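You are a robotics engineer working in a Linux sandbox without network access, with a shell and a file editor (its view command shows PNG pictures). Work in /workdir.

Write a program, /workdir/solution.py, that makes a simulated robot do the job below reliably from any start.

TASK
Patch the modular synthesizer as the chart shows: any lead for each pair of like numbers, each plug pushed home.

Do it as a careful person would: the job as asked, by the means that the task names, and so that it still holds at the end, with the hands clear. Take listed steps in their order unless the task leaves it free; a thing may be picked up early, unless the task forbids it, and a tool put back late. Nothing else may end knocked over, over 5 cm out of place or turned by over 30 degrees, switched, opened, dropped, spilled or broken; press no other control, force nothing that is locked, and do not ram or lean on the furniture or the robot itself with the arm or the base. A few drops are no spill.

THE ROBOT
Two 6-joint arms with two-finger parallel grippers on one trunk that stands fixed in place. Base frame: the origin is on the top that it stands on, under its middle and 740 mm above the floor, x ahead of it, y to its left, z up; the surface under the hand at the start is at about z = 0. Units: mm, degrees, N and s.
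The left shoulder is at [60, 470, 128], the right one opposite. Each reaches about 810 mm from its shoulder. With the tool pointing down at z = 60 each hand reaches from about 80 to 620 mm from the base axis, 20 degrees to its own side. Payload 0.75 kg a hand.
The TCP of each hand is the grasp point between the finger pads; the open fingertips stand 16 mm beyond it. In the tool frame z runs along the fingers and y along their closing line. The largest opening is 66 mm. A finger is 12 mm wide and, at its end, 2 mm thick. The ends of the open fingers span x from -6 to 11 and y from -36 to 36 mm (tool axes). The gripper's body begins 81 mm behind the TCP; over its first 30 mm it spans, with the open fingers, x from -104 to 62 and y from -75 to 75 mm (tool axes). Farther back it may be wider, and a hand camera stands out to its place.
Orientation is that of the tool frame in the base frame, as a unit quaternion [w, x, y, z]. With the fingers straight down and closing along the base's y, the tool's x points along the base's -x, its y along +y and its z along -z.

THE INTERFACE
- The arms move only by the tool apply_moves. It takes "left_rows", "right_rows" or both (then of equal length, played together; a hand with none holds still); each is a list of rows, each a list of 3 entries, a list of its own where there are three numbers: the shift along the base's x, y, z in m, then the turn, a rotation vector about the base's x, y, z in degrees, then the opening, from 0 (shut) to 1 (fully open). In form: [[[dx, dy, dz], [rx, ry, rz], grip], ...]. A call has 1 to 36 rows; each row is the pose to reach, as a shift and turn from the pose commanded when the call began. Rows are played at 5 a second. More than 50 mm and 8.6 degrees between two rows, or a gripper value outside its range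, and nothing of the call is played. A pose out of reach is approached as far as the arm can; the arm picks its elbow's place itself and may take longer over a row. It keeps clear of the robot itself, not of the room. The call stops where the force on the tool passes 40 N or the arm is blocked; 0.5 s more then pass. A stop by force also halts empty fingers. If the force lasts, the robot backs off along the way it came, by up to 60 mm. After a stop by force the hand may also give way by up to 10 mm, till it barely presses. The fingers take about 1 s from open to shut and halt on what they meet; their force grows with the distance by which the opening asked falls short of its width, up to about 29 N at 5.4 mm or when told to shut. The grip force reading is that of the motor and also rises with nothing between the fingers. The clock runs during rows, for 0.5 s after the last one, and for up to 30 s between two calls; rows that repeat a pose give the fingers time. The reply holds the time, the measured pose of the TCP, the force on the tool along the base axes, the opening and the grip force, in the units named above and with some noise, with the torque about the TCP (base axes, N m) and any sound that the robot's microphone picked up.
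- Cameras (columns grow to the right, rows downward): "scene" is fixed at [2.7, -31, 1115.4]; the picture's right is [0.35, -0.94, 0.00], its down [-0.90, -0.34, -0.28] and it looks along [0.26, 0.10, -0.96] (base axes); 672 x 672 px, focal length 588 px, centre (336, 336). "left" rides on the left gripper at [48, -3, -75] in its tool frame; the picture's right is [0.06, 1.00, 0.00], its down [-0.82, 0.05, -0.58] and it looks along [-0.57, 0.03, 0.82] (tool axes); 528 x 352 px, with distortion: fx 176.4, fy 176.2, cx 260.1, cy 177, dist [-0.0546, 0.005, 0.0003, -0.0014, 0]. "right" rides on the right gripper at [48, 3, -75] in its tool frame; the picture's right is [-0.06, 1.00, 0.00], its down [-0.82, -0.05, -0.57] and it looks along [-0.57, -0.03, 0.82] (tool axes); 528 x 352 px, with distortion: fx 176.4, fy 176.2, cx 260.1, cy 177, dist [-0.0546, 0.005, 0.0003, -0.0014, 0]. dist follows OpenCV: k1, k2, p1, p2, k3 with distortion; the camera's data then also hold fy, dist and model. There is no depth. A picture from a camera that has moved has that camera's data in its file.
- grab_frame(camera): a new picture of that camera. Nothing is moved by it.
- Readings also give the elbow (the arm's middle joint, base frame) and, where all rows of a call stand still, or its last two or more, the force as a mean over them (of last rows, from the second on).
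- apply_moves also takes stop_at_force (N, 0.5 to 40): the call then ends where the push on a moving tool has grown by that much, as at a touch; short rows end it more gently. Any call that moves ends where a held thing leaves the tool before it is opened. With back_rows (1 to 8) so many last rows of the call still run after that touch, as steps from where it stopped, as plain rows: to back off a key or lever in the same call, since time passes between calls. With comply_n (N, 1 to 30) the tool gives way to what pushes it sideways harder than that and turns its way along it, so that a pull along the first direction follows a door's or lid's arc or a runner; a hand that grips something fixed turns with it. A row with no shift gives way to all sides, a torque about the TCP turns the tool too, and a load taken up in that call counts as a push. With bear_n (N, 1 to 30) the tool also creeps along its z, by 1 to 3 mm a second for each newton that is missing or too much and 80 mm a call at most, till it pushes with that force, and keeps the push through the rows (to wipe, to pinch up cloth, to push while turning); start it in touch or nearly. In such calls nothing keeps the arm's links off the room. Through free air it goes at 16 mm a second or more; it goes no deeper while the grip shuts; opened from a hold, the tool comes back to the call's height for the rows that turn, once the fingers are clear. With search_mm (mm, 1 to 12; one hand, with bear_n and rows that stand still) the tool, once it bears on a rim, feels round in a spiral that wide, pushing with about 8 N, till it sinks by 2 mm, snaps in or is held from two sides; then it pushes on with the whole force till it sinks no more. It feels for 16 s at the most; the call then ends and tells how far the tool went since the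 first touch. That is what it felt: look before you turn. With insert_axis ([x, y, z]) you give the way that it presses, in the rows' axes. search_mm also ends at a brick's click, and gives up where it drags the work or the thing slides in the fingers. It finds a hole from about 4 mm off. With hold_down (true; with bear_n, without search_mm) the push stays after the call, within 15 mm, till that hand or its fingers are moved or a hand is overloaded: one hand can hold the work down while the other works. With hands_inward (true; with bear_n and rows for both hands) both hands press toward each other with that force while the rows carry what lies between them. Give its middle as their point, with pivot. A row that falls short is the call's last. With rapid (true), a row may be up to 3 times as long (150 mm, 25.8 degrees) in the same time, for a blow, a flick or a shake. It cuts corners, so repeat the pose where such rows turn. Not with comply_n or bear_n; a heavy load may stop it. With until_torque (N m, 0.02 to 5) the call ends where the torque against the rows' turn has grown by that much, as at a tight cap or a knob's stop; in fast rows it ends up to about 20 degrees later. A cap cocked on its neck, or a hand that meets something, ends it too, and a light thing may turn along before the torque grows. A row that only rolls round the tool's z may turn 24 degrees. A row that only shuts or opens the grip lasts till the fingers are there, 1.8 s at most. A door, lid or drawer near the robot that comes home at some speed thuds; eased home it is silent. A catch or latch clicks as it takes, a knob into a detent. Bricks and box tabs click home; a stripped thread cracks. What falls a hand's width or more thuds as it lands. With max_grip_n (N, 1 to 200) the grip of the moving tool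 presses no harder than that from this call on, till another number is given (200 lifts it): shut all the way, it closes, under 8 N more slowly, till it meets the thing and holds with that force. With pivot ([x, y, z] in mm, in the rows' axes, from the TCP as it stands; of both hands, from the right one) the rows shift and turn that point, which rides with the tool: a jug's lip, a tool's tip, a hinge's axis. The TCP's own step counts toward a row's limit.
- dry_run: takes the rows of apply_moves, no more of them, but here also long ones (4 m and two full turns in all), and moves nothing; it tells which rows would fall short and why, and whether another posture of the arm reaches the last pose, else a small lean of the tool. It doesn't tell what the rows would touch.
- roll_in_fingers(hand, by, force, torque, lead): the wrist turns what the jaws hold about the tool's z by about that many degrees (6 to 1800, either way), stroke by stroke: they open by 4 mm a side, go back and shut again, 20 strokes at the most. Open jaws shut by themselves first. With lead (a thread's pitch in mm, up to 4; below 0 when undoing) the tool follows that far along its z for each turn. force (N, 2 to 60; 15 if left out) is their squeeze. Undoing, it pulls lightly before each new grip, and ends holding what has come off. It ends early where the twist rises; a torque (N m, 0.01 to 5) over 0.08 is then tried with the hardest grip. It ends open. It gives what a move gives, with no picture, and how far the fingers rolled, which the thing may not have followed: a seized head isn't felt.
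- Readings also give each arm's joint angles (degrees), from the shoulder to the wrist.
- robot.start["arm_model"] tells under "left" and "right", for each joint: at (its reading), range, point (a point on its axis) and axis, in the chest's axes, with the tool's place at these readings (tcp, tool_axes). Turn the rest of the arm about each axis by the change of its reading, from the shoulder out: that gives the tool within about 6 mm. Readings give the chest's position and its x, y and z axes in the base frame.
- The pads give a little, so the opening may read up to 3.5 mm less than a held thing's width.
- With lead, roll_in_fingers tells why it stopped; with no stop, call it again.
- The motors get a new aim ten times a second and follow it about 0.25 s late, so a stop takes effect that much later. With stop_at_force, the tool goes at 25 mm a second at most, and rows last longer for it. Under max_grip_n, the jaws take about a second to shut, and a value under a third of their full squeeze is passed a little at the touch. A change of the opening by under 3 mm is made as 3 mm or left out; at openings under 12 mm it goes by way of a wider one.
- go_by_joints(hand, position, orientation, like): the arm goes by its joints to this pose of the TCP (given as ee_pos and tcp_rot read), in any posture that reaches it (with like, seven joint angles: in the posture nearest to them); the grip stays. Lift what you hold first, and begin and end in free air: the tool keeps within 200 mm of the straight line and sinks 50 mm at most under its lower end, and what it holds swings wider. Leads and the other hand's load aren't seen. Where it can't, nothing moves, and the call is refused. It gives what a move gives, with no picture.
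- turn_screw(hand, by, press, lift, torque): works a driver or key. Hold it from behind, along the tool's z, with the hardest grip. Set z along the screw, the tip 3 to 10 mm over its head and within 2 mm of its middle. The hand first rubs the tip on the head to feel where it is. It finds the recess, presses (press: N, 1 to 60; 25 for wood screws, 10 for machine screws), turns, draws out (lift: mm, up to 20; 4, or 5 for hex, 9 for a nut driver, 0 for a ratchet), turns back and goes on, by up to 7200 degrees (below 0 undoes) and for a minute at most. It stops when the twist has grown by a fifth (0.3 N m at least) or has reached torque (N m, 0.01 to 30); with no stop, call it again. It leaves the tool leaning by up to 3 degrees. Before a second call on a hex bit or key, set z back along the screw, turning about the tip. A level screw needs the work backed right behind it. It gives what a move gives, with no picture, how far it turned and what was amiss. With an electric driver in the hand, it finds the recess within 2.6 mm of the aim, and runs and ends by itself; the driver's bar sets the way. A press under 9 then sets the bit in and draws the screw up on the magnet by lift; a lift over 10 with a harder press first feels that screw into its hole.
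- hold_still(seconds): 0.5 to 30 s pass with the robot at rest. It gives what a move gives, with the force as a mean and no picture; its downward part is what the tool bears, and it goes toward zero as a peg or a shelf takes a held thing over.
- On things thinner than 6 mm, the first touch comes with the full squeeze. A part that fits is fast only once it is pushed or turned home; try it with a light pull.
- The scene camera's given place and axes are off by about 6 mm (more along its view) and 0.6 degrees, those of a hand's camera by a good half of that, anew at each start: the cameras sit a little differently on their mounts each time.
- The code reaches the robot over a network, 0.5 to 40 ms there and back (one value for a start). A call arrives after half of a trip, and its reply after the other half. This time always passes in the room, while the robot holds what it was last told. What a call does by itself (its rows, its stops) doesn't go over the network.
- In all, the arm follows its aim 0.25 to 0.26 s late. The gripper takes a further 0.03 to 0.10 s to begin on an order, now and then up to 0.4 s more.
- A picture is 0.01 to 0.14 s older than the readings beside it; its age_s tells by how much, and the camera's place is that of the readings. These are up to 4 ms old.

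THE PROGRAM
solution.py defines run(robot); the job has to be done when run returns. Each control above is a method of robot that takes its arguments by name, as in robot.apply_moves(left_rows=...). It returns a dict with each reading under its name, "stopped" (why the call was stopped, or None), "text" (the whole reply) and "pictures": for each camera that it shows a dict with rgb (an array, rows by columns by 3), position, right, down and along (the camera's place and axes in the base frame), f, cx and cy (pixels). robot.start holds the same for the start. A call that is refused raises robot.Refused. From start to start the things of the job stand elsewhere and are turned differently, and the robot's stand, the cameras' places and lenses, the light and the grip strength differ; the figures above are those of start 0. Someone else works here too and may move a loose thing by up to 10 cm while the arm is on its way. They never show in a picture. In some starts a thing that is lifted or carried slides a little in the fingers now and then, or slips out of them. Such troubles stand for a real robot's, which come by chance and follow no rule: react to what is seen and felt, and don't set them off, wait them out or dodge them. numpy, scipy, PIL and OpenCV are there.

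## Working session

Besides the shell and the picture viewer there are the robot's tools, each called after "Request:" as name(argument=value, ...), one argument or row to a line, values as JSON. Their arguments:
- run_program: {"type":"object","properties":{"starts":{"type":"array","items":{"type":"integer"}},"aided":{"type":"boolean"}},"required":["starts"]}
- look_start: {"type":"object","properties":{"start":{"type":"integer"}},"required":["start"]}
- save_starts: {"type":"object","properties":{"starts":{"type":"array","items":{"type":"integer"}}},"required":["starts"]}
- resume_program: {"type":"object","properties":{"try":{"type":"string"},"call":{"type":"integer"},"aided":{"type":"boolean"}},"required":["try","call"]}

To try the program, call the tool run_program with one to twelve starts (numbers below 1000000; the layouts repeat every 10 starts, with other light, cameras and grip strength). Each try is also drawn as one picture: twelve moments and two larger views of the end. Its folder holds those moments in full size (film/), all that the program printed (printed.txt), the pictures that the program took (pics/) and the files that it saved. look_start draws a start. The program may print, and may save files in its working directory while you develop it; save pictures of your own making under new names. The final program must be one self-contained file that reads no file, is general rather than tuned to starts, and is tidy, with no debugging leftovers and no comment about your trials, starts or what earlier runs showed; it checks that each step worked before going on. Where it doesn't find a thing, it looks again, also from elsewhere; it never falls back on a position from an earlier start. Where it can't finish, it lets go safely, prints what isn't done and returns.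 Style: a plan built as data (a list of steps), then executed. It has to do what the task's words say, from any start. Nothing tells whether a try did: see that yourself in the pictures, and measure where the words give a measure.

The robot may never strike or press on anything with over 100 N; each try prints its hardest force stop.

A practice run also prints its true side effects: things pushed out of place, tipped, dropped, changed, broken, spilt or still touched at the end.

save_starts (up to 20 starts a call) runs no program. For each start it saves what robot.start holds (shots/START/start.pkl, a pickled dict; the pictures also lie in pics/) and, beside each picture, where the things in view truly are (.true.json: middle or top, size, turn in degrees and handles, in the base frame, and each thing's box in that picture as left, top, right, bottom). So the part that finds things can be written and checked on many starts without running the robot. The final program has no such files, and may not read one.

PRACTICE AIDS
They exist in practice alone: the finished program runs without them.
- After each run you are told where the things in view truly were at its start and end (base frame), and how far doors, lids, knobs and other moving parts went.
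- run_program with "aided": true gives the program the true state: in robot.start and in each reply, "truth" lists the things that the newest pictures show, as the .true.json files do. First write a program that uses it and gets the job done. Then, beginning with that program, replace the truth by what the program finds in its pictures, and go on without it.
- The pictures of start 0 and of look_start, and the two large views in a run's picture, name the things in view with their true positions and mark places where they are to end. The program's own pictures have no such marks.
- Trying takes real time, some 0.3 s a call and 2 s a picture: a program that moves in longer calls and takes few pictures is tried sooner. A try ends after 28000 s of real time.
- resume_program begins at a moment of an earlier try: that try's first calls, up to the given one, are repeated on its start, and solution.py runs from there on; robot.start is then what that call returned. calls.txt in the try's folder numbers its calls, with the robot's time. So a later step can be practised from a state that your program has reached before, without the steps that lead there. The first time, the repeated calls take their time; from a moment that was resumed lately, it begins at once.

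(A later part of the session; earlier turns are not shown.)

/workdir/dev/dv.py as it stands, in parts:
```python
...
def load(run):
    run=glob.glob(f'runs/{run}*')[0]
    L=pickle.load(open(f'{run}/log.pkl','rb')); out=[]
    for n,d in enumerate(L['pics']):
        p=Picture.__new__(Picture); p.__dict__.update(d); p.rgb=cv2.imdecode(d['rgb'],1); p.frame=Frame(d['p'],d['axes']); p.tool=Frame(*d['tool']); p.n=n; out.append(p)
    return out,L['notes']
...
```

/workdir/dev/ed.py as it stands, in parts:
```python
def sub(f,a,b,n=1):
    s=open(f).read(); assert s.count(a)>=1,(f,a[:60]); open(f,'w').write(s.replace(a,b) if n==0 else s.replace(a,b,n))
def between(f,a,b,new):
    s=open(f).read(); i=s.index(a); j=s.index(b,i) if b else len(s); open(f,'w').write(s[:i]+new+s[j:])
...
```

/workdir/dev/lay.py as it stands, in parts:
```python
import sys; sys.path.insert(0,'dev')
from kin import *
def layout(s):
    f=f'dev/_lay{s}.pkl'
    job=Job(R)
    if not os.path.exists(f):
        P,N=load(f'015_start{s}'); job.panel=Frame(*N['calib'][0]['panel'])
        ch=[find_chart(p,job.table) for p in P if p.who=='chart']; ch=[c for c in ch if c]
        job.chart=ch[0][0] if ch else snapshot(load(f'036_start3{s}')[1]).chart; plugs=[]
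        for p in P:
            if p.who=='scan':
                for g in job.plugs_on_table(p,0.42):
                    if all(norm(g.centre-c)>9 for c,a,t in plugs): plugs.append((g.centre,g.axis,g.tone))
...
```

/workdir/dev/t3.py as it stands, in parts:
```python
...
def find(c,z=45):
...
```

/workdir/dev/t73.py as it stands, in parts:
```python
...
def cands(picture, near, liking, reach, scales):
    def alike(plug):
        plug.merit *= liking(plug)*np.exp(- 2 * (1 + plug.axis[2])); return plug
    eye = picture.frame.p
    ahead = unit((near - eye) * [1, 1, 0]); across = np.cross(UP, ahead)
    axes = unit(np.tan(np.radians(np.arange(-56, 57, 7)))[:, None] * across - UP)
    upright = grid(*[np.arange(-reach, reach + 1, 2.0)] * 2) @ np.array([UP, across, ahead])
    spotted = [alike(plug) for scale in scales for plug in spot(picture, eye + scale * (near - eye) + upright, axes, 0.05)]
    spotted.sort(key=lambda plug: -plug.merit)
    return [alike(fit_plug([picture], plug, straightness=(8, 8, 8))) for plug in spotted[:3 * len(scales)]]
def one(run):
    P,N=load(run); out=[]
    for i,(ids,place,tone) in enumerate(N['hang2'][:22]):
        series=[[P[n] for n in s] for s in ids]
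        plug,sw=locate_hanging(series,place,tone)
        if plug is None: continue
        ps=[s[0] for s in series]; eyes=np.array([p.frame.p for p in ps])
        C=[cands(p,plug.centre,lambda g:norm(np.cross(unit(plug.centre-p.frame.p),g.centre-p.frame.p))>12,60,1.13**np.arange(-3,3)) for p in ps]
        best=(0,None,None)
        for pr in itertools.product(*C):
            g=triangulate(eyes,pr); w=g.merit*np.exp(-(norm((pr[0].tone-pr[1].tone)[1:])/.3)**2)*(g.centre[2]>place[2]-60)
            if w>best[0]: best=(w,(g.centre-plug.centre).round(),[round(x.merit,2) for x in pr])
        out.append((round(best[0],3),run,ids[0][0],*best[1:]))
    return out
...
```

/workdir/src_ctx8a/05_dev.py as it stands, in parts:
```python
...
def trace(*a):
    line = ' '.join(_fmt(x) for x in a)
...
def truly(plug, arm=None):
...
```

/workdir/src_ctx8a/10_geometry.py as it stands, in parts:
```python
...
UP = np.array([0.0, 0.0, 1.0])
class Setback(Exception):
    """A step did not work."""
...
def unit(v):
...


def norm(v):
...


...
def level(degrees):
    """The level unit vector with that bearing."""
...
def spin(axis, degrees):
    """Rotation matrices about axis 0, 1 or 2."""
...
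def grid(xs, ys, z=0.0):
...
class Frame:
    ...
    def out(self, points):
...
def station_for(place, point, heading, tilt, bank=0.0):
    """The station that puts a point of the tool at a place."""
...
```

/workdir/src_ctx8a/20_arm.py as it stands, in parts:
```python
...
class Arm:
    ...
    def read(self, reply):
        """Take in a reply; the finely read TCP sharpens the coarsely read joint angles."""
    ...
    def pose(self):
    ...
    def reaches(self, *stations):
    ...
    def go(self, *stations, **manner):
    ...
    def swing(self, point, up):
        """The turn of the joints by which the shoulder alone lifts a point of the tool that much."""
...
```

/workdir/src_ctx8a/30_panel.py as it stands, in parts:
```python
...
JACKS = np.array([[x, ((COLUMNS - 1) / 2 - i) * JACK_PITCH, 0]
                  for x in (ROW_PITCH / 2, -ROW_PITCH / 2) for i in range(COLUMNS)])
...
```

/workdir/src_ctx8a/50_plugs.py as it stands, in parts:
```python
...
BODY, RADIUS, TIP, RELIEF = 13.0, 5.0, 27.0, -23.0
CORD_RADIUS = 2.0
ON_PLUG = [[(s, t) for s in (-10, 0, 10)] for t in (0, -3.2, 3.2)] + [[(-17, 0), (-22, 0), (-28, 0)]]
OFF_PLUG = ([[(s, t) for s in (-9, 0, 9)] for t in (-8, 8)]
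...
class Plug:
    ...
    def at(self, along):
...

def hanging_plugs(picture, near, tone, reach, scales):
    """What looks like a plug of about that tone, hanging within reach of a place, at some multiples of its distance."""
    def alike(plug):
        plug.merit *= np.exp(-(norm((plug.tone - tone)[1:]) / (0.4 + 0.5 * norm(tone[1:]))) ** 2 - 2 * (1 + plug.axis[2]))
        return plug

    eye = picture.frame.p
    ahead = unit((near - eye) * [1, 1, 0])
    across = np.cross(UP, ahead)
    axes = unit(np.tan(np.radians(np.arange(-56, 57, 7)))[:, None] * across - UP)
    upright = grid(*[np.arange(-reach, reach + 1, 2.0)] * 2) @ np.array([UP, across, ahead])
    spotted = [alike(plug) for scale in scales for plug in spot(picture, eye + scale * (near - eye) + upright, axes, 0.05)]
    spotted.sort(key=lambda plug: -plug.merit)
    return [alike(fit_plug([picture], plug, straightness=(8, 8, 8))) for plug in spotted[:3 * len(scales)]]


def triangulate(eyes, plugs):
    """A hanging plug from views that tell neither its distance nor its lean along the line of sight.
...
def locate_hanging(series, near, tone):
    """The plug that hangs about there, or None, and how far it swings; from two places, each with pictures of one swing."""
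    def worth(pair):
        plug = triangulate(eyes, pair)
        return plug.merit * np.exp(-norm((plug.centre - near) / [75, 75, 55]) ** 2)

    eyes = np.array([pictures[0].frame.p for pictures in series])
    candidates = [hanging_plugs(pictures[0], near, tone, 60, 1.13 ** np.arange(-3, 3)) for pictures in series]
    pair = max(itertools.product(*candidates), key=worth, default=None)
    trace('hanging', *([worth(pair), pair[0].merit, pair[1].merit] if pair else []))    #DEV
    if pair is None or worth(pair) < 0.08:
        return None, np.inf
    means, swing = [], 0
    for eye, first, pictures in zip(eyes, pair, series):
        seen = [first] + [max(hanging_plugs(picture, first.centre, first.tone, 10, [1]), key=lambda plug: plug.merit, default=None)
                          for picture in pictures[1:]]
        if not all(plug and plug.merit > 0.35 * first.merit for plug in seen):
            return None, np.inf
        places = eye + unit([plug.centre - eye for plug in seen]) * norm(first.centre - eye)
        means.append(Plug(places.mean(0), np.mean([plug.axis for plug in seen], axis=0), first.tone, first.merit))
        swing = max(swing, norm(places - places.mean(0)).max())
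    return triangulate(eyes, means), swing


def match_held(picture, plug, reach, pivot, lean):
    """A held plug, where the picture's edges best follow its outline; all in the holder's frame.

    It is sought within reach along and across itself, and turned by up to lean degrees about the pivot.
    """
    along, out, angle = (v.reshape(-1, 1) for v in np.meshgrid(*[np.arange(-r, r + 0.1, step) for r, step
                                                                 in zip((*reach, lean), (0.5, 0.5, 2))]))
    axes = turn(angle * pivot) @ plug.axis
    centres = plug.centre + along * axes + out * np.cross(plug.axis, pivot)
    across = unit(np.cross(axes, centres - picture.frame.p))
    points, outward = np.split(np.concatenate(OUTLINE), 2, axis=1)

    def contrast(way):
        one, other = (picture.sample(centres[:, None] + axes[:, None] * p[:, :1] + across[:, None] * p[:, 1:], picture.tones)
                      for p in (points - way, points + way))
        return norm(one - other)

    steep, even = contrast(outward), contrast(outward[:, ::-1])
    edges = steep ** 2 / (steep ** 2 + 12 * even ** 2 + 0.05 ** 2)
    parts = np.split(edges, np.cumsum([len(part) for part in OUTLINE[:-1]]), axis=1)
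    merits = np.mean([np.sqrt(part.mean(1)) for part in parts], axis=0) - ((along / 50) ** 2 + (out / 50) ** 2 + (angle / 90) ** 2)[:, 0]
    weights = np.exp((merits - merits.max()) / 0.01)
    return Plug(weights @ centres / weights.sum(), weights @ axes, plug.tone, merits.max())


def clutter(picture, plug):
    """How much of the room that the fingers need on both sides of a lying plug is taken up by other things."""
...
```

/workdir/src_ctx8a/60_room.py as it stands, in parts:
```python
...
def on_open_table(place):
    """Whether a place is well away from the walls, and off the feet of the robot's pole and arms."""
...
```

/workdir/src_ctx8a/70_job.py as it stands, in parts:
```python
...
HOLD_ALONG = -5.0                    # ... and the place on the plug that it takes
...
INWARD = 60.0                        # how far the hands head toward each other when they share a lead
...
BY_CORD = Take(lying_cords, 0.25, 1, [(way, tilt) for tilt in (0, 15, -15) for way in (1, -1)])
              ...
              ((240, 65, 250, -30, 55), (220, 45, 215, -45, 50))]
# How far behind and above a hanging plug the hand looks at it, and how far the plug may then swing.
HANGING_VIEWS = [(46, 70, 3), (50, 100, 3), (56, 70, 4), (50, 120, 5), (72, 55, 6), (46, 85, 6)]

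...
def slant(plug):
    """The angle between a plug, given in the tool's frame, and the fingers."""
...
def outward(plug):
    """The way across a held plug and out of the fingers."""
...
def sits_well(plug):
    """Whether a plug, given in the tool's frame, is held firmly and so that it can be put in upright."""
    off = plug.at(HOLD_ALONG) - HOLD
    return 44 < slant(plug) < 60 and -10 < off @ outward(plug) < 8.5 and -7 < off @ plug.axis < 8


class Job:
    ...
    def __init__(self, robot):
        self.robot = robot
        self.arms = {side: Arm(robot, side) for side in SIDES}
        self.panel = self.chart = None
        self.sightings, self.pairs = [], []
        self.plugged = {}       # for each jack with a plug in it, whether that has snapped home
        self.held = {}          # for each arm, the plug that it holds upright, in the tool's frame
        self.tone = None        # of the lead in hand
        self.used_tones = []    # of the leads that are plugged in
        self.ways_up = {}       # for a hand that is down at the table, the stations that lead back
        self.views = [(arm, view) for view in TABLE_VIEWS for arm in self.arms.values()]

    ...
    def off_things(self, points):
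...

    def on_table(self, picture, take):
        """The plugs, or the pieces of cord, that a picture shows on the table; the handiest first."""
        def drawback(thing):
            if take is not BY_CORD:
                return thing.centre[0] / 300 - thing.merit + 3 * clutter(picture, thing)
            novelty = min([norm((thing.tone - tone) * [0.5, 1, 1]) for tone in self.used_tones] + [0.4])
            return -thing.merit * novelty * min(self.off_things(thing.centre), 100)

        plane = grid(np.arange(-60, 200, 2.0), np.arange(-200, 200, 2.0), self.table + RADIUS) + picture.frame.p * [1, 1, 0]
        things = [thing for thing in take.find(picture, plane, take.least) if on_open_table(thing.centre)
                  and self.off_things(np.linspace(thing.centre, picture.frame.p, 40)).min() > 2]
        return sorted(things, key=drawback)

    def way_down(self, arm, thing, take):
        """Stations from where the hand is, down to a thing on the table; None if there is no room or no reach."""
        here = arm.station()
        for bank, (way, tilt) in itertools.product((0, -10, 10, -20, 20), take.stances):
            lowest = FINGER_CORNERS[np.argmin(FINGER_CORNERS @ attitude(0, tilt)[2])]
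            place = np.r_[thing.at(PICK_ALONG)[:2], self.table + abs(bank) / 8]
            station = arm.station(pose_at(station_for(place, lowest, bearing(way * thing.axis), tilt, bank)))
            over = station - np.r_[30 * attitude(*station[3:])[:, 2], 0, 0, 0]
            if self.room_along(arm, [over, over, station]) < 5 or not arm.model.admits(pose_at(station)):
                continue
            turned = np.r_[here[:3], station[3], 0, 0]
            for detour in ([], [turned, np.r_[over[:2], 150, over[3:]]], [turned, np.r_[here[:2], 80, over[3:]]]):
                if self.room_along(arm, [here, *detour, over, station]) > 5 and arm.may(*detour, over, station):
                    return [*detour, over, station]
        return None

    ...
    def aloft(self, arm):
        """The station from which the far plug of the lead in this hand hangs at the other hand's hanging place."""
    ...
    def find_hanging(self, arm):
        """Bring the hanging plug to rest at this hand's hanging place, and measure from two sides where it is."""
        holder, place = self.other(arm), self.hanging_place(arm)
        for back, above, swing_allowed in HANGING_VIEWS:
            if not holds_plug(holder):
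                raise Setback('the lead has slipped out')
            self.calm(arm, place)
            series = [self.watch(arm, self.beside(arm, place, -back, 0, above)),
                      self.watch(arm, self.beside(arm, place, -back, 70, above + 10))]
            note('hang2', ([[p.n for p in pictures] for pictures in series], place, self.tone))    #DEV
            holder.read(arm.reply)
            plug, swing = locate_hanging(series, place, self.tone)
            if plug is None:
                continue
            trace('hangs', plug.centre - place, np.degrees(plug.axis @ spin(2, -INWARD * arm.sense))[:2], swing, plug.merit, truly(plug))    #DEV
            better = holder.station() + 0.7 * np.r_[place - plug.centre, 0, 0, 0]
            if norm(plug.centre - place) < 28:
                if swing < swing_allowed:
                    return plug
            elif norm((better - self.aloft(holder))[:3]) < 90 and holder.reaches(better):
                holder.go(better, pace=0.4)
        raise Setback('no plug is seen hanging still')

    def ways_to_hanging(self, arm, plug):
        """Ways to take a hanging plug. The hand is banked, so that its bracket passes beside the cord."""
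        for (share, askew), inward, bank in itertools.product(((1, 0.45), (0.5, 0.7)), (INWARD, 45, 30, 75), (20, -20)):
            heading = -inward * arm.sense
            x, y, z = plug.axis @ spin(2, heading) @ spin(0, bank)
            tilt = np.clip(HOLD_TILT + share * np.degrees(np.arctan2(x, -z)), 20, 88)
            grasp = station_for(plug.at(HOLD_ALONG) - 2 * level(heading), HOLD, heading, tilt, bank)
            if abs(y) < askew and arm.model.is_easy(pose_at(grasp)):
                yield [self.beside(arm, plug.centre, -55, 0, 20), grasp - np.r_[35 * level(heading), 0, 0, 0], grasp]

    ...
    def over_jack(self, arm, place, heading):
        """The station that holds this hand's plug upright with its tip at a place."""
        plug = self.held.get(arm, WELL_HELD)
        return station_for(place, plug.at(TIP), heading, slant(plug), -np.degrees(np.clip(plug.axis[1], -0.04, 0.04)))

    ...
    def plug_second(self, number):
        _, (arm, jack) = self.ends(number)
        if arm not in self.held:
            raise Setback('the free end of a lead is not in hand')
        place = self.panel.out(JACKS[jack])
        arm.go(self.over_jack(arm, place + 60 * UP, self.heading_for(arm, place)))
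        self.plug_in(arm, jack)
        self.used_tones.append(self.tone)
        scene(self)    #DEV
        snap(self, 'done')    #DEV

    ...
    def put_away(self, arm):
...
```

```bash
cd /workdir && cat dev/ed.py; cat src/30_panel.py src/40_chart.py; cat mk.sh dev/p12.py mock.sh
```

```text
def sub(f,a,b,n=1):
    s=open(f).read(); assert s.count(a)>=1,(f,a[:60]); open(f,'w').write(s.replace(a,b) if n==0 else s.replace(a,b,n))
def between(f,a,b,new):
    s=open(f).read(); i=s.index(a); j=s.index(b,i) if b else len(s); open(f,'w').write(s[:i]+new+s[j:])
G,A,PA,CH,V,RO,J=['src/%s.py'%n for n in '10_geometry 20_arm 30_panel 40_chart 50_plugs 60_room 70_job'.split()]


# ---------------------------------------------------------------- the synthesizer

# The panel's frame lies on its face, amid the jacks: x toward the knobs, y to the left.
COLUMNS = 10
JACK_PITCH, ROW_PITCH = 32.0, 40.0
JACKS = np.array([[x, ((COLUMNS - 1) / 2 - i) * JACK_PITCH, 0]
                  for x in (ROW_PITCH / 2, -ROW_PITCH / 2) for i in range(COLUMNS)])
CASE_FRONT, CASE_BACK, CASE_HALF_WIDTH, CASE_HEIGHT = -50.0, 102.0, 173.0, 52.0
KNOB_ROW = 64.0
MODULE_COLOURS = np.array([[205, 170, 40], [120, 180, 140], [215, 135, 85], [125, 160, 210], [200, 195, 200]], float)


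def disc_filter(step):
    """Answers to the dark disc round a jack."""
    t = np.arange(-9, 9.01, step)
    r = np.hypot(*np.meshgrid(t, t))
    disc, around = (r > 3.5) & (r < 6.3), (r > 6.7) & (r < 9)
    return (around / around.sum() - disc / disc.sum()).astype(np.float32)


def find_jacks(picture, height):
    """Find the grid of jacks anywhere in a picture: their indices and pixels, or None."""
    plane = grid(np.arange(60, 520.0), np.arange(-340, 340.0), height)
    image = picture.sample(plane)
    score = cv2.filter2D(np.log(image.max(2).astype(np.float32) + 30), -1, disc_filter(1))
    score[ndi.minimum_filter(image.max(2), 17) == 0] = 0
    spots = np.argwhere((score == ndi.maximum_filter(score, 15)) & (score > 0.2))
    spots = spots[np.argsort(-score[tuple(spots.T)])[:45]]
    flat, layout = spots @ [1, 1j], JACKS[:, :2] @ [1, 1j]
    smooth = cv2.blur(image, (7, 7)) + 1.0
    wanted = np.repeat(MODULE_COLOURS / MODULE_COLOURS.sum(1, keepdims=True), 2, axis=0)
    design = np.c_[JACKS[:, :2], np.ones(len(JACKS))]
    probes = (np.array([-42, -6, 36, KNOB_ROW, 80])[:, None] + ROW_PITCH / 2) / ROW_PITCH
    best, found, seen = 16.0, None, set()
    for a, b in itertools.permutations(flat, 2):
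        scale = (b - a) / (1j * JACK_PITCH)
        if not (0.8 < abs(scale) < 1.2 and abs(np.angle(scale)) < 1.0):
            continue
        for anchor in layout:
            guess = a + (layout - anchor) * scale
            for _ in range(3):
                gaps = np.abs(guess[:, None] - flat)
                hit, nearest = gaps.min(1) < 7, gaps.argmin(1)
                if min(hit[:COLUMNS].sum(), hit[COLUMNS:].sum()) < 2:
                    break
                guess = design @ np.linalg.lstsq(design[hit], flat[nearest[hit]], rcond=None)[0]
            else:
                key = tuple(np.where(hit, nearest, -1))
                if key in seen:
                    continue
                seen.add(key)
                at = guess[COLUMNS:] + (guess[:COLUMNS] - guess[COLUMNS:]) * probes
                colour = smooth[np.clip(at.real.astype(int), 0, plane.shape[0] - 1),
                                np.clip(at.imag.astype(int), 0, plane.shape[1] - 1)]
                value = colour.max(2)
                like = np.exp(-(norm(colour / colour.sum(2, keepdims=True) - wanted) / 0.08) ** 2) * (value > 50)
                merit = (hit * np.tile(like[1], 2)).sum() + like[[0, 2, 4]].sum() + ((value[3] < 0.6 * value[2]) * like[2]).sum()
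                if merit > best:
                    best, found = merit, (np.flatnonzero(hit), picture.pixel(plane[tuple(spots[nearest[hit]].T)]))
    return found


def measure_jacks(picture, panel, reach, among=range(len(JACKS))):
    """Indices and exact pixels of the free jacks that lie within reach of where they are expected."""
    step, disc = 0.25, disc_filter(0.25)
    offsets = np.arange(-reach - 9, reach + 9.01, step)
    value = picture.rgb.max(2).astype(np.float32)
    indices, pixels = [], []
    for k in among:
        sight = panel.out(JACKS[k]) - picture.frame.p
        if -sight[2] / (sight @ sight) < 0.0018 or not picture.shows(panel.out(JACKS[k] + grid([-7, 7], [-7, 7]))).all():
            continue
        patch = picture.sample(panel.out(JACKS[k] + grid(offsets, offsets)), value, cv2.INTER_CUBIC)
        bright = np.percentile(patch, 90) + 1
        top = peak(cv2.matchTemplate(patch, disc, cv2.TM_CCORR) / bright)
        if top is None or top[1] < 0.25:
            continue
        i, j = np.round(top[0]).astype(int)
        if np.percentile(patch[i:i + len(disc), j:j + len(disc)][disc > 0], 5) > 0.4 * bright:
            indices.append(k)
            pixels.append(picture.pixel(panel.out(JACKS[k] + np.r_[top[0] * step - reach, 0])))
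    return np.array(indices, int), np.array(pixels).reshape(-1, 2)


def resect(picture, points, pixels, stiffness=0.01):
    """The picture, placed so that those points fall on those pixels."""
    def moved(x):
        return picture.placed(Frame(picture.frame.p + x[:3], turn(x[3:]) @ picture.frame.axes))

    fit = least_squares(lambda x: np.r_[(moved(x).pixel(points) - pixels).ravel(), x * stiffness],
                        np.zeros(6), loss='soft_l1', f_scale=0.5)
    return moved(fit.x)


def sharpen(picture, panel, indices, pixels):
    """From some roughly found jacks to all that can be measured exactly; None if they don't fit the grid."""
    for reach in (5, 2, None):
        if len(indices) < 5 or np.ptp(JACKS[indices, 0]) == 0:
            return None
        picture = resect(picture, panel.out(JACKS[indices]), pixels)
        if reach:
            indices, pixels = measure_jacks(picture, panel, reach)
    good = norm(picture.pixel(panel.out(JACKS[indices])) - pixels) < 0.5
    return (indices[good], pixels[good]) if good.sum() >= max(5, 0.7 * len(good)) else None


def level_fit(local, world):
    """The level frame that best takes the local points to the others."""
    a, b = local - local.mean(0), world - world.mean(0)
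    axes = spin(2, np.degrees(np.angle(np.sum((b[:, :2] @ [1, 1j]) * (a[:, :2] @ [1, -1j])))))
    return Frame(world.mean(0) - axes @ local.mean(0), axes)


def adjust(models, panel, sightings):
    """Fit both arms' errors and the panel's place to all sightings (picture, indices, pixels) of the jacks.

    Returns the panel and each sighting's misfit in pixels.
    """
    size = len(ERROR_SIZES)

    def misfits(x):
        frame, result = Frame(x[:3], spin(2, x[3])), [None] * len(sightings)
        for k, (side, model) in enumerate(models.items()):
            model.errors = x[4 + k * size:4 + (k + 1) * size].copy()
            own = [n for n, s in enumerate(sightings) if s[0].side == side]
            if own:
                cameras = model.true_pose(np.array([sightings[n][0].q for n in own])) @ model.camera()
                for n, p, axes in zip(own, cameras.p, cameras.axes):
                    picture, indices, pixels = sightings[n]
                    result[n] = picture.image_of((frame.out(JACKS[indices]) - p) @ axes) - pixels
        return frame, result

    def residuals(x):
        off = np.concatenate(misfits(x)[1])
        return np.r_[(off / (1 + norm(off)[:, None] ** 2) ** 0.25).ravel(),
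                     x[4:] / np.tile(ERROR_SIZES, len(models)), (x[2] - CASE_HEIGHT) / 15]

    start = np.concatenate([panel.p, [bearing(panel.axes[:, 0])]] + [model.errors for model in models.values()])
    frame, result = misfits(least_squares(residuals, start, method='lm', ftol=1e-3).x)
    return frame, np.array([norm(off).mean() for off in result])


# ---------------------------------------------------------------- the chart

# The chart's frame lies amid its lower edge: x up its face, y to the left.
CHART_SLOPE, CHART_LENGTH, CHART_HALF_WIDTH = 60.0, 305.0, 210.0
CIRCLES = np.array([[x, ((COLUMNS - 1) / 2 - i) * 40.1, 0] for x in (217, 150) for i in range(COLUMNS)])


def ring_filter(step):
    """Answers to a white circle with a dark rim."""
    t = np.arange(-18, 18.01, step)
    r = np.hypot(*np.meshgrid(t, t))
    white, rim = (r > 11.5) & (r < 14.5), (r > 15.8) & (r < 17.8)
    return (white / white.sum() - rim / rim.sum()).astype(np.float32)


def chart_frame(x):
    return Frame(x[..., :3], spin(2, x[..., 3]) @ spin(1, -x[..., 4]))


def find_chart(picture, table):
    """The chart's frame and the exact places of its circles, or None if they don't all show."""
    white = np.log(picture.rgb.min(2).astype(np.float32) + 20)
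    plane = chart_frame(np.array([picture.frame.p[0] + 250, 0, table, 0, CHART_SLOPE]))
    face = picture.sample(plane.out(grid(np.arange(340.0), np.arange(-420, 420.0))), white)
    score = np.max([cv2.filter2D(face, -1, ring_filter(18 / n)) for n in (14, 16, 18, 20, 23)], axis=0)
    score = ndi.maximum_filter(score.clip(0, 0.5), 5)
    eye, best = plane.into(picture.frame.p), (0, None)
    for yaw in range(-30, 31, 2):
        feet = grid(np.arange(-110, 110.0, 4), np.arange(-170, 170.0, 4)).reshape(-1, 3) + plane.p
        sight = plane.into(feet[:, None] + CIRCLES @ (spin(2, yaw) @ plane.axes).T) - eye
        at = eye[:2] - sight[..., :2] * eye[2] / sight[..., 2:] + [0, 420]
        merit = ndi.map_coordinates(score, np.moveaxis(at, -1, 0), order=0).mean(1)
        best = max(best, (merit.max(), np.r_[feet[merit.argmax()], yaw, CHART_SLOPE]), key=lambda b: b[0])
    x = best[1]
    if x is None:
        return None
    for reach in (7, 3):
        offsets = np.arange(-reach - 18, reach + 18.01, 0.5)
        frame, places = chart_frame(x), []
        for circle in CIRCLES:
            patch = picture.sample(frame.out(circle + grid(offsets, offsets)), white)
            top = peak(cv2.matchTemplate(patch, ring_filter(0.5), cv2.TM_CCORR))
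            if top is None or top[1] < 0.06:
                return None
            places.append(frame.out(circle + np.r_[top[0] * 0.5 - reach, 0]))
        pixels = picture.pixel(places)
        x = least_squares(lambda y: np.r_[(picture.pixel(chart_frame(y).out(CIRCLES)) - pixels).ravel(),
                                          0.2 * (y[4] - CHART_SLOPE)], x, loss='soft_l1').x
    if norm(picture.pixel(chart_frame(x).out(CIRCLES)) - pixels).max() > 2.5:
        return None
    return chart_frame(x), np.array(places)


def like_numbers(picture, chart, places):
    """The pairs of circles that hold the same number, or None if that isn't plain."""
    offsets = np.arange(-14, 14.01, 0.5)
    square, grey = grid(offsets, offsets) @ chart.axes.T, picture.rgb.mean(2).astype(np.float32)
    inside = np.hypot(*np.meshgrid(offsets, offsets)) < 13.5
    glyphs = []
    for place in places:
        patch = picture.sample(place + square, grey, cv2.INTER_CUBIC)
        ink = ((1 - patch / np.percentile(patch[inside], 85)) * inside).astype(np.float32)
        glyphs.append(cv2.GaussianBlur(ink, (0, 0), 1.5) - 0.8 * cv2.GaussianBlur(ink, (0, 0), 6))
    like = np.array([[cv2.matchTemplate(np.pad(a, 3), b, cv2.TM_CCORR_NORMED).max() for b in glyphs] for a in glyphs])
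    np.fill_diagonal(like, -1)
    mates = like.argmax(1)
    ranked = np.sort(like, axis=1)
    trace('glyphs', ranked[:, -1].min(), (ranked[:, -1] - ranked[:, -2]).min())    #DEV
    if (mates[mates] != np.arange(len(mates))).any() or ranked[:, -1].min() < 0.85:
        return None
    return [(a, int(b)) for a, b in enumerate(mates) if a < b]
#!/bin/bash
# mk.sh dev-main...
cd /workdir && cat src/05_dev.py src/[1-7]*.py "$@" > solution.py && python3 -c "import runpy; runpy.run_path('solution.py')"

_run=run
def run(robot):
    global TRIES
    TRIES=5
    try:
        if '_SNAP' in globals():
            job=_T['job']=restore(robot); _T['first']=4
            if _SNAP[1]=='half': _T['first']=4+7*[i for i in range(10) if job.ends_home(i)<2][0]+6
        else: note_start(robot)
        _run(robot)
    finally: dump()
#!/bin/bash
cd /workdir; (python3 dev/mock.py $1 $2 0 1 2 3 4 2>&1 | tail -${3:-14}) & (python3 dev/mock.py $1 $2 5 6 7 8 9 2>&1 | tail -${3:-14}); wait
```

```bash
cd /workdir && grep -nE '^(patch|pick|shut|SETBACK|calib)' runs/046_start89/trace.txt | cut -c1-170 | sed -n '18,70p'; cat /tmp/bash_jobs.1000/a155d1857071/stdout | tail -14
```

```text
57:calib 9 0.42 [300.15, 0.48, 43.49]
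60:calib 14 0.43 [300.56, 0.37, 44.1]
63:calib 11 0.43 [300.54, 0.37, 44.12]
66:calib 18 0.43 [300.7, 0.45, 44.19]
69:calib 13 0.43 [300.65, 0.5, 44.14]
72:calib 12 0.43 [300.65, 0.48, 44.12]
75:calib 9 0.43 [300.65, 0.46, 44.14]
88:pick 0.57 [122.68, 239.68, -2.86] [123.82, 240.88, -2.86] [66.63, -38.0, 0.0]
95:shut 8.90
118:shut 8.90
151:patch 3 4 -8.78 -13.78 12.22
236:pick 0.56 [205.87, 264.68, -2.86] [207.3, 266.16, -2.86] [74.93, -38.0, 0.0]
243:shut 8.90
264:shut 10.20
297:patch 6 5 -8.78 -3.78 -29.78
376:pick 0.84 [150.6, -150.94, -2.86] [151.27, -150.79, -2.86] [238.38, -38.0, -20.0]
383:shut 8.60
404:shut 9.20
455:shut 8.90
488:patch 8 7 -8.78 -3.78 -29.78
567:pick 0.80 [269.69, -228.86, -2.87] [274.08, -230.01, -2.87] [-83.22, -38.0, 0.0]
575:shut 8.90
622:shut 8.90
655:patch 0 2 -8.78 -13.78 12.22
741:pick 0.59 [367.03, 225.94, -2.86] [369.1, 227.35, -2.86] [80.46, -38.0, 0.0]
750:shut 8.90
777:shut 9.20
810:patch 1 12 -8.78 -13.78 12.22
892:pick 0.82 [342.37, -325.89, -2.87] [345.29, -327.08, -2.86] [-99.6, -38.0, 0.0]
901:shut 8.90
935:shut 9.60
968:patch 9 15 -8.78 -3.78 -29.78
1069:pick 0.80 [435.83, 238.87, -2.86] [436.61, 237.83, -2.86] [84.38, -38.0, 0.0]
1079:shut 8.90
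1100:shut 8.90
1133:patch 18 17 -8.78 -3.78 -29.78
1235:pick 0.78 [516.87, 281.91, -2.86] [517.94, 281.01, -2.86] [84.03, -38.0, 0.0]
1245:shut 8.90
1268:shut 9.90
1301:patch 13 16 -8.78 -13.78 12.22
1381:pick 0.72 [516.27, -315.19, -2.87] [518.69, -313.85, -2.87] [-60.02, -38.0, 0.0]
1392:shut 8.90
1413:shut 9.90
1446:patch 10 14 -8.78 -13.78 12.22
1640:pick 0.98 [202.46, -55.97, -5.86] [200.46, -51.97, -5.86] [60.0, 0.0, -10.0]
1650:shut 0.70
1654:pick 0.98 [220.46, -111.97, -5.86] [212.46, -83.97, -5.86] [150.0, -15.0, -10.0]
1661:shut 0.00
1665:pick 0.93 [232.46, -65.97, -5.86] [218.46, -39.97, -5.86] [10.0, 0.0, 0.0]
1685:pick 0.98 [414.92, -295.02, -5.86] [418.92, -293.02, -5.86] [110.0, 0.0, 0.0]
1695:shut 2.60
1728:pick 0.55 [527.0, -327.16, -2.87] [528.21, -325.27, -2.87] [173.8, -38.0, 0.0]
1737:shut 9.20
044_start55/asideright[0.68,0.64,0.64][7.89,-3.79][62.25,61.99,60.99][-1.89,-1.47,-0.45]
044_start77/asideright[0.75,0.7,0.7][8.89,-1.42][52.38,52.52,52.77][5.9,4.98,5.68]
046_start82/asideleft[0.72,0.69,0.66][9.29,-0.42][55.14,54.19,54.72][-1.79,-0.65,-0.96]
046_start87/asideright[0.76,0.67,0.69][10.0,0.65][53.84,52.51,53.31][7.5,7.59,7.39]
046_start89/asideright[0.71,0.67,0.72][8.55,-2.22][53.73,54.35,55.35][0.06,-0.24,-0.4]
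046_start89/asideright[0.57,0.67,0.64][3.75,-4.5][61.93,59.67,61.13][-5.73,-4.33,-5.41]
2
```

```bash
cd /workdir && cat > /tmp/e1.py <<'E'
exec(open('dev/ed.py').read())
sub(V,"CORD_RADIUS = 2.0\n","CORD_RADIUS, CORD_LENGTH = 2.0, 345.0\n")
between(J,"    def on_table(self, picture, take):","    def way_down(",'''    def near_patched(self, place):
        """Whether the cord of a lead that is plugged in can reach that place."""
        tops = self.panel.out(JACKS + (BODY - RELIEF) * UP)
        return any(norm(tops[[j, k]] - place).sum() < CORD_LENGTH for j, k in self.pairs if j in self.plugged)

    def on_table(self, picture, take):
        """The plugs, or the pieces of cord, of free leads that a picture shows on the table; the handiest first."""
        def drawback(thing):
            if take is BY_CORD:
                return -thing.merit * min(self.off_things(thing.centre), 100)
            return thing.centre[0] / 300 - thing.merit + 3 * clutter(picture, thing)

        def is_free(place):
            return (on_open_table(place) and self.off_things(np.linspace(place, picture.frame.p, 40)).min() > 2
                    and not (take is BY_CORD and self.near_patched(place)))

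        plane = grid(np.arange(-60, 200, 2.0), np.arange(-200, 200, 2.0), self.table + RADIUS) + picture.frame.p * [1, 1, 0]
        return sorted((thing for thing in take.find(picture, plane, take.least) if is_free(thing.centre)), key=drawback)

''')
sub(J,"        self.used_tones = []    # of the leads that are plugged in\n","")
sub(J,"        self.used_tones.append(self.tone)\n","")
sub(J,'''# How far behind and above a hanging plug the hand looks at it, and how far the plug may then swing.
HANGING_VIEWS = [(46, 70, 3), (50, 100, 3), (56, 70, 4), (50, 120, 5), (72, 55, 6), (46, 85, 6)]''',
'''# How far behind and above a hanging plug the hand looks at it, how far the plug may then swing,
# and how far off its usual height the lead is held next if no plug is seen.
HANGING_VIEWS = [(46, 70, 3, 0), (50, 100, 3, -35), (56, 70, 4, -65), (50, 120, 5, 25), (72, 55, 6, 0), (46, 85, 6, 0)]''')
sub(J,"for back, above, swing_allowed in HANGING_VIEWS:","for back, above, swing_allowed, height in HANGING_VIEWS:")
between(J,"            if plug is None:\n                continue\n","        raise Setback('no plug is seen hanging still')",'''            if plug: trace('hangs', plug.centre - place, np.degrees(plug.axis @ spin(2, -INWARD * arm.sense))[:2], swing, plug.merit, truly(plug))    #DEV
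            if plug and norm(plug.centre - place) < 28:
                if swing < swing_allowed:
                    return plug
                continue
            off = holder.pose.p + 0.7 * (place - plug.centre) - self.aloft(holder)[:3] if plug else height * UP
            better = self.aloft(holder) + np.r_[off, 0, 0, 0]
            if norm(off) < 110 and norm(better[:3] - holder.pose.p) > 10 and holder.reaches(better):
                holder.go(better, pace=0.4)
''')
sub(J,"return 44 < slant(plug) < 60 and -10 < off @ outward(plug) < 8.5","return 43 < slant(plug) < 63 and -10 < off @ outward(plug) < 9")
sub(J,"plug.at(HOLD_ALONG) - 2 * level(heading)","plug.at(HOLD_ALONG) - level(heading)")
sub(J,'''        return station_for(place, plug.at(TIP), heading, slant(plug), -np.degrees(np.clip(plug.axis[1], -0.04, 0.04)))''',
'''        bank = -np.degrees(np.clip(plug.axis[1], -0.04, 0.04))
        return station_for(place, plug.at(TIP), heading, np.clip(slant(plug), 45, 59), bank)''')
E
python3 /tmp/e1.py; grep -n used_tones -r src dev/mock*.py; sleep 240; cat /tmp/bash_jobs.1000/a155d1857071/stdout | tail -14
```

```text
2
226
0.65 046_start84 86 [ 36. -35. -55.] [np.float64(0.6), np.float64(0.8)]
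0.183 044_start55 204 [ 62. -21. -59.] [np.float64(0.19), np.float64(0.23)]
0.17 044_start71 145 [-50.  -9.  67.] [np.float64(0.2), np.float64(0.28)]
0.152 046_start81 205 [-48. -13.  73.] [np.float64(0.18), np.float64(0.4)]
0.146 046_start88 117 [ 33. -10. -47.] [np.float64(0.22), np.float64(0.23)]
0.143 044_start78 211 [ 41.  -5. -47.] [np.float64(0.23), np.float64(0.14)]
0.142 046_start83 66 [ 8. 51. 76.] [np.float64(0.19), np.float64(0.34)]
0.134 046_start84 191 [ 57.  14. -41.] [np.float64(0.23), np.float64(0.13)]
0.133 046_start89 279 [20. 19. 59.] [np.float64(0.42), np.float64(0.26)]
0.128 044_start71 105 [ -9. -32.  64.] [np.float64(0.13), np.float64(0.21)]
0.65 046_start84 86 [ 36. -35. -55.] [np.float64(0.6), np.float64(0.8)]
0.016 046_start84 92 [ 61.  -0. -42.] [np.float64(0.1), np.float64(0.25)]
```

```bash
cd /workdir && grep -nE 'pic (7[6-9]|8[0-7]) |^pick|^shut|^plugs' runs/046_start84/trace.txt | sed -n 1,34p | cut -c1-200; cat dev/dv.py | head -60
```

```text
85:plugs [112.24, 220.86, 0.82] [136.64, 211.12, 0.78] [261.75, 251.8, 0.79] [297.47, 245.63, 0.79]
88:pick 0.60 [110.66, 220.26, -0.93] [112.24, 220.86, -0.93] [45.09, -38.0, -0.0]
95:shut 9.30
118:shut 9.90
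253:plugs
257:plugs [177.07, -223.58, 0.79] [210.25, -222.2, 0.79] [255.51, -245.26, 0.63] [289.28, -248.56, 0.56]
260:pick 0.82 [176.0, -222.79, -0.93] [177.07, -223.58, -0.93] [-87.83, -38.0, 0.0]
267:shut 9.30
290:shut 9.30
411:plugs [255.51, -245.16, 0.64] [291.25, -249.03, 0.52]
414:pick 0.78 [251.89, -243.69, -0.93] [255.51, -245.16, -0.93] [-95.38, -38.0, 0.0]
420:shut 8.70
441:shut 9.30
459:  #302 pic 76 right show_hold
462:  #304 pic 77 right show_hold
465:  #306 pic 78 right show_hold
466:  #307 pic 79 left show_hold
472:  #309 pic 80 left check_panel
478:  #312 pic 81 right plug_in
519:  #338 pic 82 left plug_in
562:  #366 pic 83 right search
563:plugs
566:  #368 pic 84 left search
567:plugs [387.52, 240.12, 0.75] [365.49, 240.12, 0.64] [418.77, 291.19, 0.61]
569:  #371 pic 85 left pick
570:pick 0.69 [384.89, 240.52, -0.93] [387.52, 240.12, -0.93] [92.1, -38.0, 0.0]
580:shut 9.00
588:  #387 pic 86 right watch
589:  #388 pic 87 right watch
614:shut 9.30
718:plugs [340.84, 264.74, 0.76] [357.32, 242.11, 0.77]
721:pick 0.60 [338.78, 264.89, -0.93] [340.84, 264.74, -0.93] [32.31, -38.0, 0.0]
729:shut 9.00
752:shut 9.30
import glob, pickle, sys, os
for _f in ['src/05_dev.py']+sorted(glob.glob('src/[1-9]*.py')): exec(compile(open(_f).read(),_f,'exec'))
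np.set_printoptions(precision=2,suppress=True,linewidth=200)
def load(run):
    run=glob.glob(f'runs/{run}*')[0]
    L=pickle.load(open(f'{run}/log.pkl','rb')); out=[]
    for n,d in enumerate(L['pics']):
        p=Picture.__new__(Picture); p.__dict__.update(d); p.rgb=cv2.imdecode(d['rgb'],1); p.frame=Frame(d['p'],d['axes']); p.tool=Frame(*d['tool']); p.n=n; out.append(p)
    return out,L['notes']
def save(f,im): cv2.imwrite(f,im[...,::-1] if im.ndim==3 else im)
def tile(ims,cols,f='v/m.png',labels=None):
    h=max(i.shape[0] for i in ims); w=max(i.shape[1] for i in ims)
    W=np.zeros((h*((len(ims)+cols-1)//cols),w*min(cols,len(ims)),3),np.uint8)
    for k,i in enumerate(ims):
        i=np.ascontiguousarray(i if i.ndim==3 else np.dstack([i]*3))
        if labels is not None: cv2.putText(i,str(labels[k]),(3,14),0,.45,(0,255,255),1)
        W[h*(k//cols):h*(k//cols)+i.shape[0],w*(k%cols):w*(k%cols)+i.shape[1]]=i
    save(f,W)
def zoom(im,s): return cv2.resize(im,None,fx=s,fy=s,interpolation=cv2.INTER_CUBIC if s>1 else cv2.INTER_AREA)
def upright(p,J,w=22,lo=-8,hi=62,st=.14):
    d=unit((J-p.frame.p)*[1,1,0]); s=np.cross(d,UP)
    zs=np.arange(hi,lo,-st); xs=np.arange(-w,w,st)
    im=p.sample(J+zs[:,None,None]*UP+xs[None,:,None]*s,how=cv2.INTER_CUBIC)
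    im=np.ascontiguousarray((255*(im/255.)**.55).astype(np.uint8))
    for z in range(0,hi,5): cv2.line(im,(0,int((hi-z)/st)),(8 if z%10 else 16,int((hi-z)/st)),(255,0,0))
    return im
def snapshot(N,call=None):
    class J: pass
    j=J(); j.arms={'left':'left','right':'right'}
    s=[s for s in N['snap'] if call is None or s[0]<=call][-1]
    j.__dict__.update(_unpack(s[2],j)[0]); j.models=_unpack(s[2],j)[1]; return j
def marked(p,pts,crop=(60,210,185,335),s=4):
    im=zoom(p.rgb[crop[0]:crop[1],crop[2]:crop[3]],s)
    for group,col in zip(pts,[(0,255,255),(255,255,0),(255,0,255),(0,255,0)]):
        for uv in p.pixel(np.array(group).reshape(-1,3)): cv2.circle(im,tuple(np.round(((uv-[crop[2],crop[0]])+.5)*s-.5).astype(int).tolist()),1,col,-1)
    return im[::-1,::-1]
if __name__=='__main__':
    os.path.exists("v/m.png") and os.remove("v/m.png")
    P,N=load(sys.argv[1]); mode,cols,sc=sys.argv[2],int(sys.argv[3]),float(sys.argv[4]); ids=[]
    for a in sys.argv[5:]:
        if a[0].isalpha(): ids+=[p.n for p in P if p.who==a]
        elif '-' in a: x,y=a.split('-'); ids+=list(range(int(x),min(int(y)+1,len(P))))
        else: ids.append(int(a))
    crop={'f':np.s_[:,:],'h':np.s_[:230,70:450],'c':np.s_[60:210,185:335]}[mode]
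    tile([zoom(P[i].rgb[crop][::-1,::-1],sc) for i in ids],cols,labels=[f'{i} {P[i].side[0]} {P[i].who}' for i in ids])
```

```bash
cd /workdir && python3 dev/dv.py 046_start84 f 2 1.3 84 85 86 89
```

```text
(no output)
```

View /workdir/v/m.png

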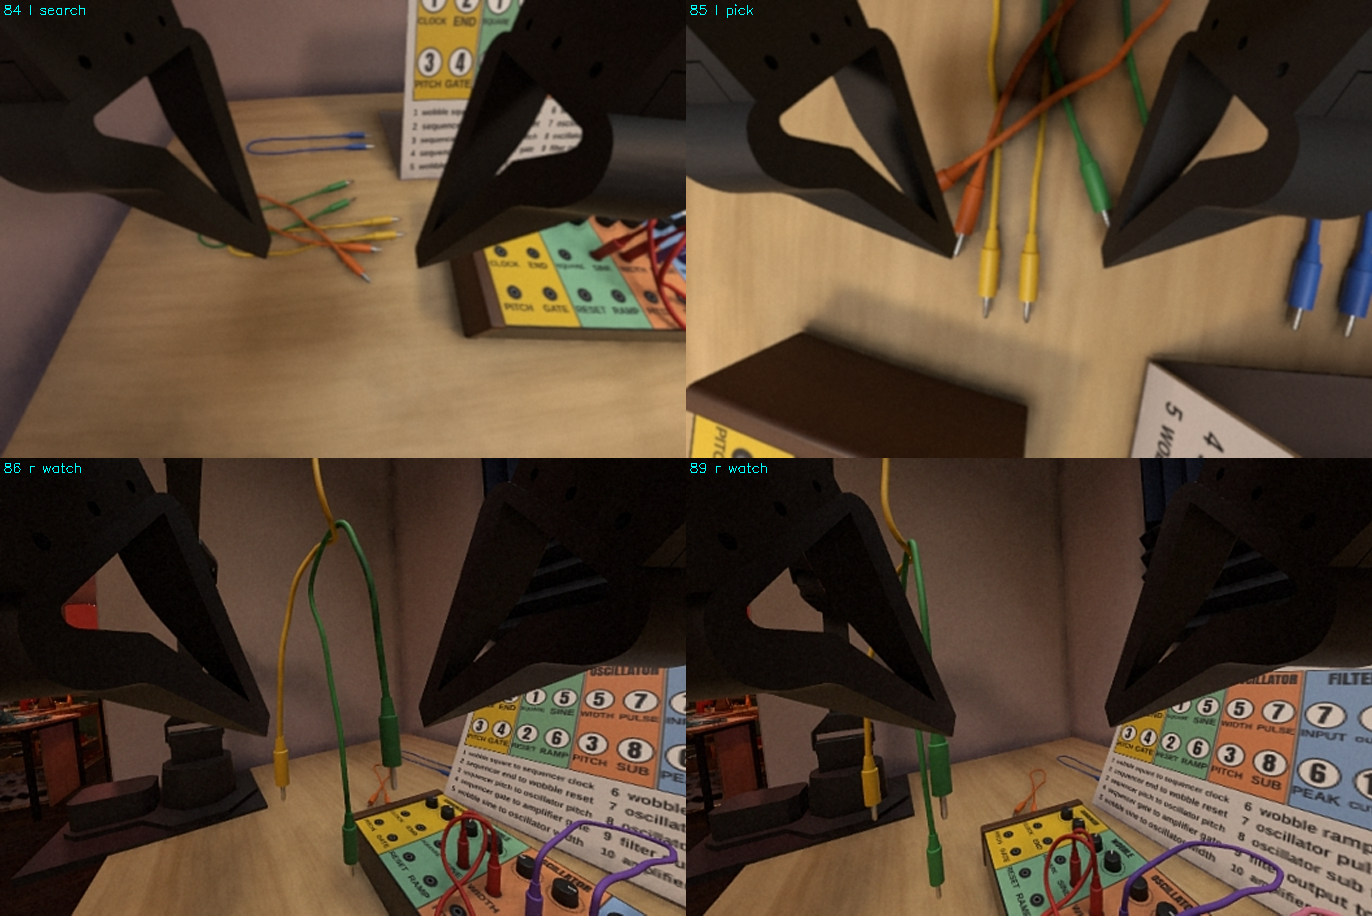

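```bash
cd /workdir && cat > /tmp/e2.py <<'E'
exec(open('dev/ed.py').read())
between(V,"def hanging_plugs(","    eye = picture.frame.p\n    ahead",'''def tone_match(tone, plug):
    """How near a plug's hue is to that of a tone, from 0 to 1."""
    return np.exp(-(norm((plug.tone - tone)[1:]) / (0.4 + 0.5 * norm(tone[1:]))) ** 2)


def hanging_plugs(picture, near, liking, reach=60, scales=1.13 ** np.arange(-3, 3)):
    """Plugs that hang within reach of a place, at some multiples of its distance; their merits are weighted by liking."""
    def weighted(plug):
        plug.merit *= liking(plug) * np.exp(-2 * (1 + plug.axis[2]))
        return plug

''')
sub(V,"[alike(","[weighted(",0)
sub(V,"hanging_plugs(pictures[0], near, tone, 60, 1.13 ** np.arange(-3, 3))","hanging_plugs(pictures[0], near, functools.partial(tone_match, tone))")
sub(V,'''        seen = [first] + [max(hanging_plugs(picture, first.centre, first.tone, 10, [1]), key=lambda plug: plug.merit, default=None)
''','''        liking = functools.partial(tone_match, first.tone)
        seen = [first] + [max(hanging_plugs(picture, first.centre, liking, 10, [1]), key=lambda plug: plug.merit, default=None)
''')
sub(V,"def match_held(",'''def hangs_alone(pictures, plug, lowest):
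    """Whether two pictures show no other plug hanging near this one, down to a height."""
    def is_another(eye, seen):
        return norm(np.cross(unit(plug.centre - eye), seen.centre - eye)) > 12

    def worth(pair):
        other = triangulate(eyes, pair)
        return other.merit * np.exp(-(norm((pair[0].tone - pair[1].tone)[1:]) / 0.3) ** 2) * (other.centre[2] > lowest)

    eyes = np.array([picture.frame.p for picture in pictures])
    candidates = [hanging_plugs(picture, plug.centre, functools.partial(is_another, picture.frame.p)) for picture in pictures]
    trace('alone', max(map(worth, itertools.product(*candidates)), default=0))    #DEV
    return all(worth(pair) < 0.35 for pair in itertools.product(*candidates))


def match_held(''')
sub(J,"            if plug and norm(plug.centre - place) < 28:\n",'''            if plug and not hangs_alone([pictures[0] for pictures in series], plug, place[2] - 60):
                self.put_away(holder)
                raise Setback('another lead hangs on the one in hand')
            if plug and norm(plug.centre - place) < 28:
''')
E
python3 /tmp/e2.py; grep -n "locate_hanging\|hanging_plugs" dev/mock*.py; cat dev/mock_more.py | head -80
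```

```text
dev/mock.py:5:REAL={k:getattr(dv,k) for k in ('fit_plug','match_held','lying_cords','locate_hanging','measure_jacks','lying_plugs')}
dev/mock.py:71:    patch('locate_hanging',hang)
def feel(arm,place,heading):
    r=Job.feel_for_jack(job,arm,place,heading)
    if R.rng.random()<20*slip: arm.lower(np.zeros(3),-8); return False
    return r
job.feel_for_jack=feel
if os.environ.get('CORD'):
    def search(take):
        if take is not dv.BY_CORD and not getattr(R,'laid',0): return None
        r=Job.search(job,take)
        if r: R.laid=take is dv.BY_CORD
        return r
    job.search=search
```

```bash
cd /workdir && sed -n 55,100p dev/mock.py
```

```text
            return f(*a,**k)
        setattr(dv,name,g)
    patch('fit_plug',lambda pics,p,*a,**k:Plug(p.centre,p.axis,np.ones(3),.8))
    patch('match_held',lambda pic,p,reach,*a:Plug(p.centre+(R.rng.random()<10*slip and reach[1]>5)*10*outward(p),p.axis,np.ones(3),.8))
    def lying(pic,plane,least,cord=False):
        out=[Plug(p.at(-120*cord),p.axis,p.tone,.8) for p in R.plugs if norm(plane-p.at(-120*cord)).min()<6 and in_sight(pic,np.array([p.at(TIP-120*cord),p.at(RELIEF-120*cord)])).all()]
        if len(plane)<50 and out:
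            R.last=min(R.plugs,key=lambda q:norm(q.at(-120*cord)-plane.mean((0,1)))); R.plugs.remove(R.last)
        return out
    patch('lying_plugs',lying); patch('lying_cords',lambda *a:lying(*a,True))
    dv.BY_CLEAR_PLUG=dv.BY_CLEAR_PLUG._replace(find=dv.lying_plugs); dv.BY_ANY_PLUG=dv.BY_ANY_PLUG._replace(find=dv.lying_plugs); dv.clutter=lambda *a:0; dv.BY_CORD=dv.BY_CORD._replace(find=dv.lying_cords)
    def lay(arm):
        Job.lay_out(job,arm); R.plugs.append(Plug([arm.pose.p[0]-90,280*arm.sense,job.table+5],-level(70*arm.sense),np.ones(3))); trace('LAID')
    job.lay_out=lay
    def hang(series,near,tone): return (None,np.inf) if R.rng.random()<30*slip else (Plug(near+R.rng.normal(size=3)*900*slip,np.array(R.lean)*[R.rng.random(),R.rng.random(),1],np.ones(3),.8),0)
    R.lean=[0,0,-1] if not slip else np.r_[R.rng.normal(size=2)*.35,-1]
    patch('locate_hanging',hang)
    patch('measure_jacks',lambda pic,panel,reach,among=range(20):(np.array(among),pic.pixel(panel.out(JACKS[list(among)]))))
    dv.time.sleep=lambda t:None
    if os.path.exists('dev/mock_more.py'): exec(open('dev/mock_more.py').read(),{**globals(),**locals()})
    job.park(); dv._T.update(first=4,job=job); dv.run(R)
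    L=dv._T['log']; open('/tmp/mock.txt','w').write('\n'.join(L))
    print(n,seed,'seated',len(job.plugged),'t',round(R.t),'slips',sum(l.startswith('SLIP') for l in L),'laid',L.count('LAID'),'room',*R.room,'gap',*R.gap)
    for l in [l for l in L if l.startswith('no route')][:2] or [l for i,l in enumerate(L) if not slip and l.startswith('SETBACK') and not any(x.startswith('SLIP') for x in L[i-30:i])][:2]: print('   ',l.replace(' ','')[:220])
if __name__=='__main__':
    for n in sys.argv[3:]: trial(int(n),float(sys.argv[1]),int(sys.argv[2])+int(n),sys.argv[1]=='0.0')
```

```bash
cd /workdir && sed -i "s/    patch('locate_hanging',hang)/    patch('locate_hanging',hang); patch('hangs_alone',lambda *a:R.rng.random()>4*slip)/; s/'locate_hanging','measure_jacks'/'locate_hanging','hangs_alone','measure_jacks'/" dev/mock.py && cat > dev/t75.py <<'E'
import sys,os; sys.path.insert(0,'dev')
from dv import *
P,N=load('046_start84')
for ids,place,tone in N['hang2'][:5]:
    s=[[P[n] for n in x] for x in ids]; t=time.time(); plug,sw=locate_hanging(s,place,tone); t1=time.time()
    print(ids[0][0], plug and hangs_alone([x[0] for x in s],plug,place[2]-60), round(t1-t,1), round(time.time()-t1,1))
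E
python3 dev/t75.py; ./mock.sh 0.0 0
```

```text
27 True 2.7 2.6
47 True 3.0 2.8
66 True 2.9 2.8
86 False 3.1 2.4
92 True 2.8 2.7
0 0 seated 20 t 957 slips 0 laid 0 room 26.0 take_lead/search/pick/go/travel gap 41.0 check_panel/travel
1 1 seated 20 t 951 slips 0 laid 0 room 25.0 take_lead/search/pick/feel_down/lower/nudge/play gap 39.0 check_panel/travel
2 2 seated 20 t 989 slips 0 laid 0 room 3.0 take_lead/search/pick/feel_down/lower/nudge/play gap 41.0 check_panel/travel
3 3 seated 20 t 940 slips 0 laid 0 room 24.0 take_lead/search/pick/go/travel gap 40.0 check_panel/travel
4 4 seated 20 t 948 slips 0 laid 0 room 31.0 take_lead/search/pick/feel_down/lower/nudge/play gap 39.0 check_panel/travel
5 5 seated 20 t 955 slips 0 laid 0 room 31.0 take_lead/search/pick/go/travel gap 39.0 check_panel/travel
Giving up: no free lead is to be had.
Not done: the lead between jack 2 of row 2 and jack 10 of row 2
6 6 seated 18 t 1797 slips 0 laid 0 room 31.0 take_lead/search/pick/feel_down/lower/nudge/play gap 42.0 check_panel/travel
    SETBACKtake_lead9nofreeleadistobehad
    SETBACKtake_lead9nofreeleadistobehad
7 7 seated 20 t 938 slips 0 laid 0 room 30.0 take_lead/search/pick/feel_down/lower/nudge/play gap 39.0 check_panel/travel
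8 8 seated 20 t 945 slips 0 laid 0 room 6.0 take_lead/search/pick/feel_down/lower/nudge/play gap 39.0 check_panel/travel
9 9 seated 20 t 956 slips 0 laid 0 room 47.0 take_lead/search/pick/feel_down/lower/nudge/play gap 39.0 check_panel/travel
```

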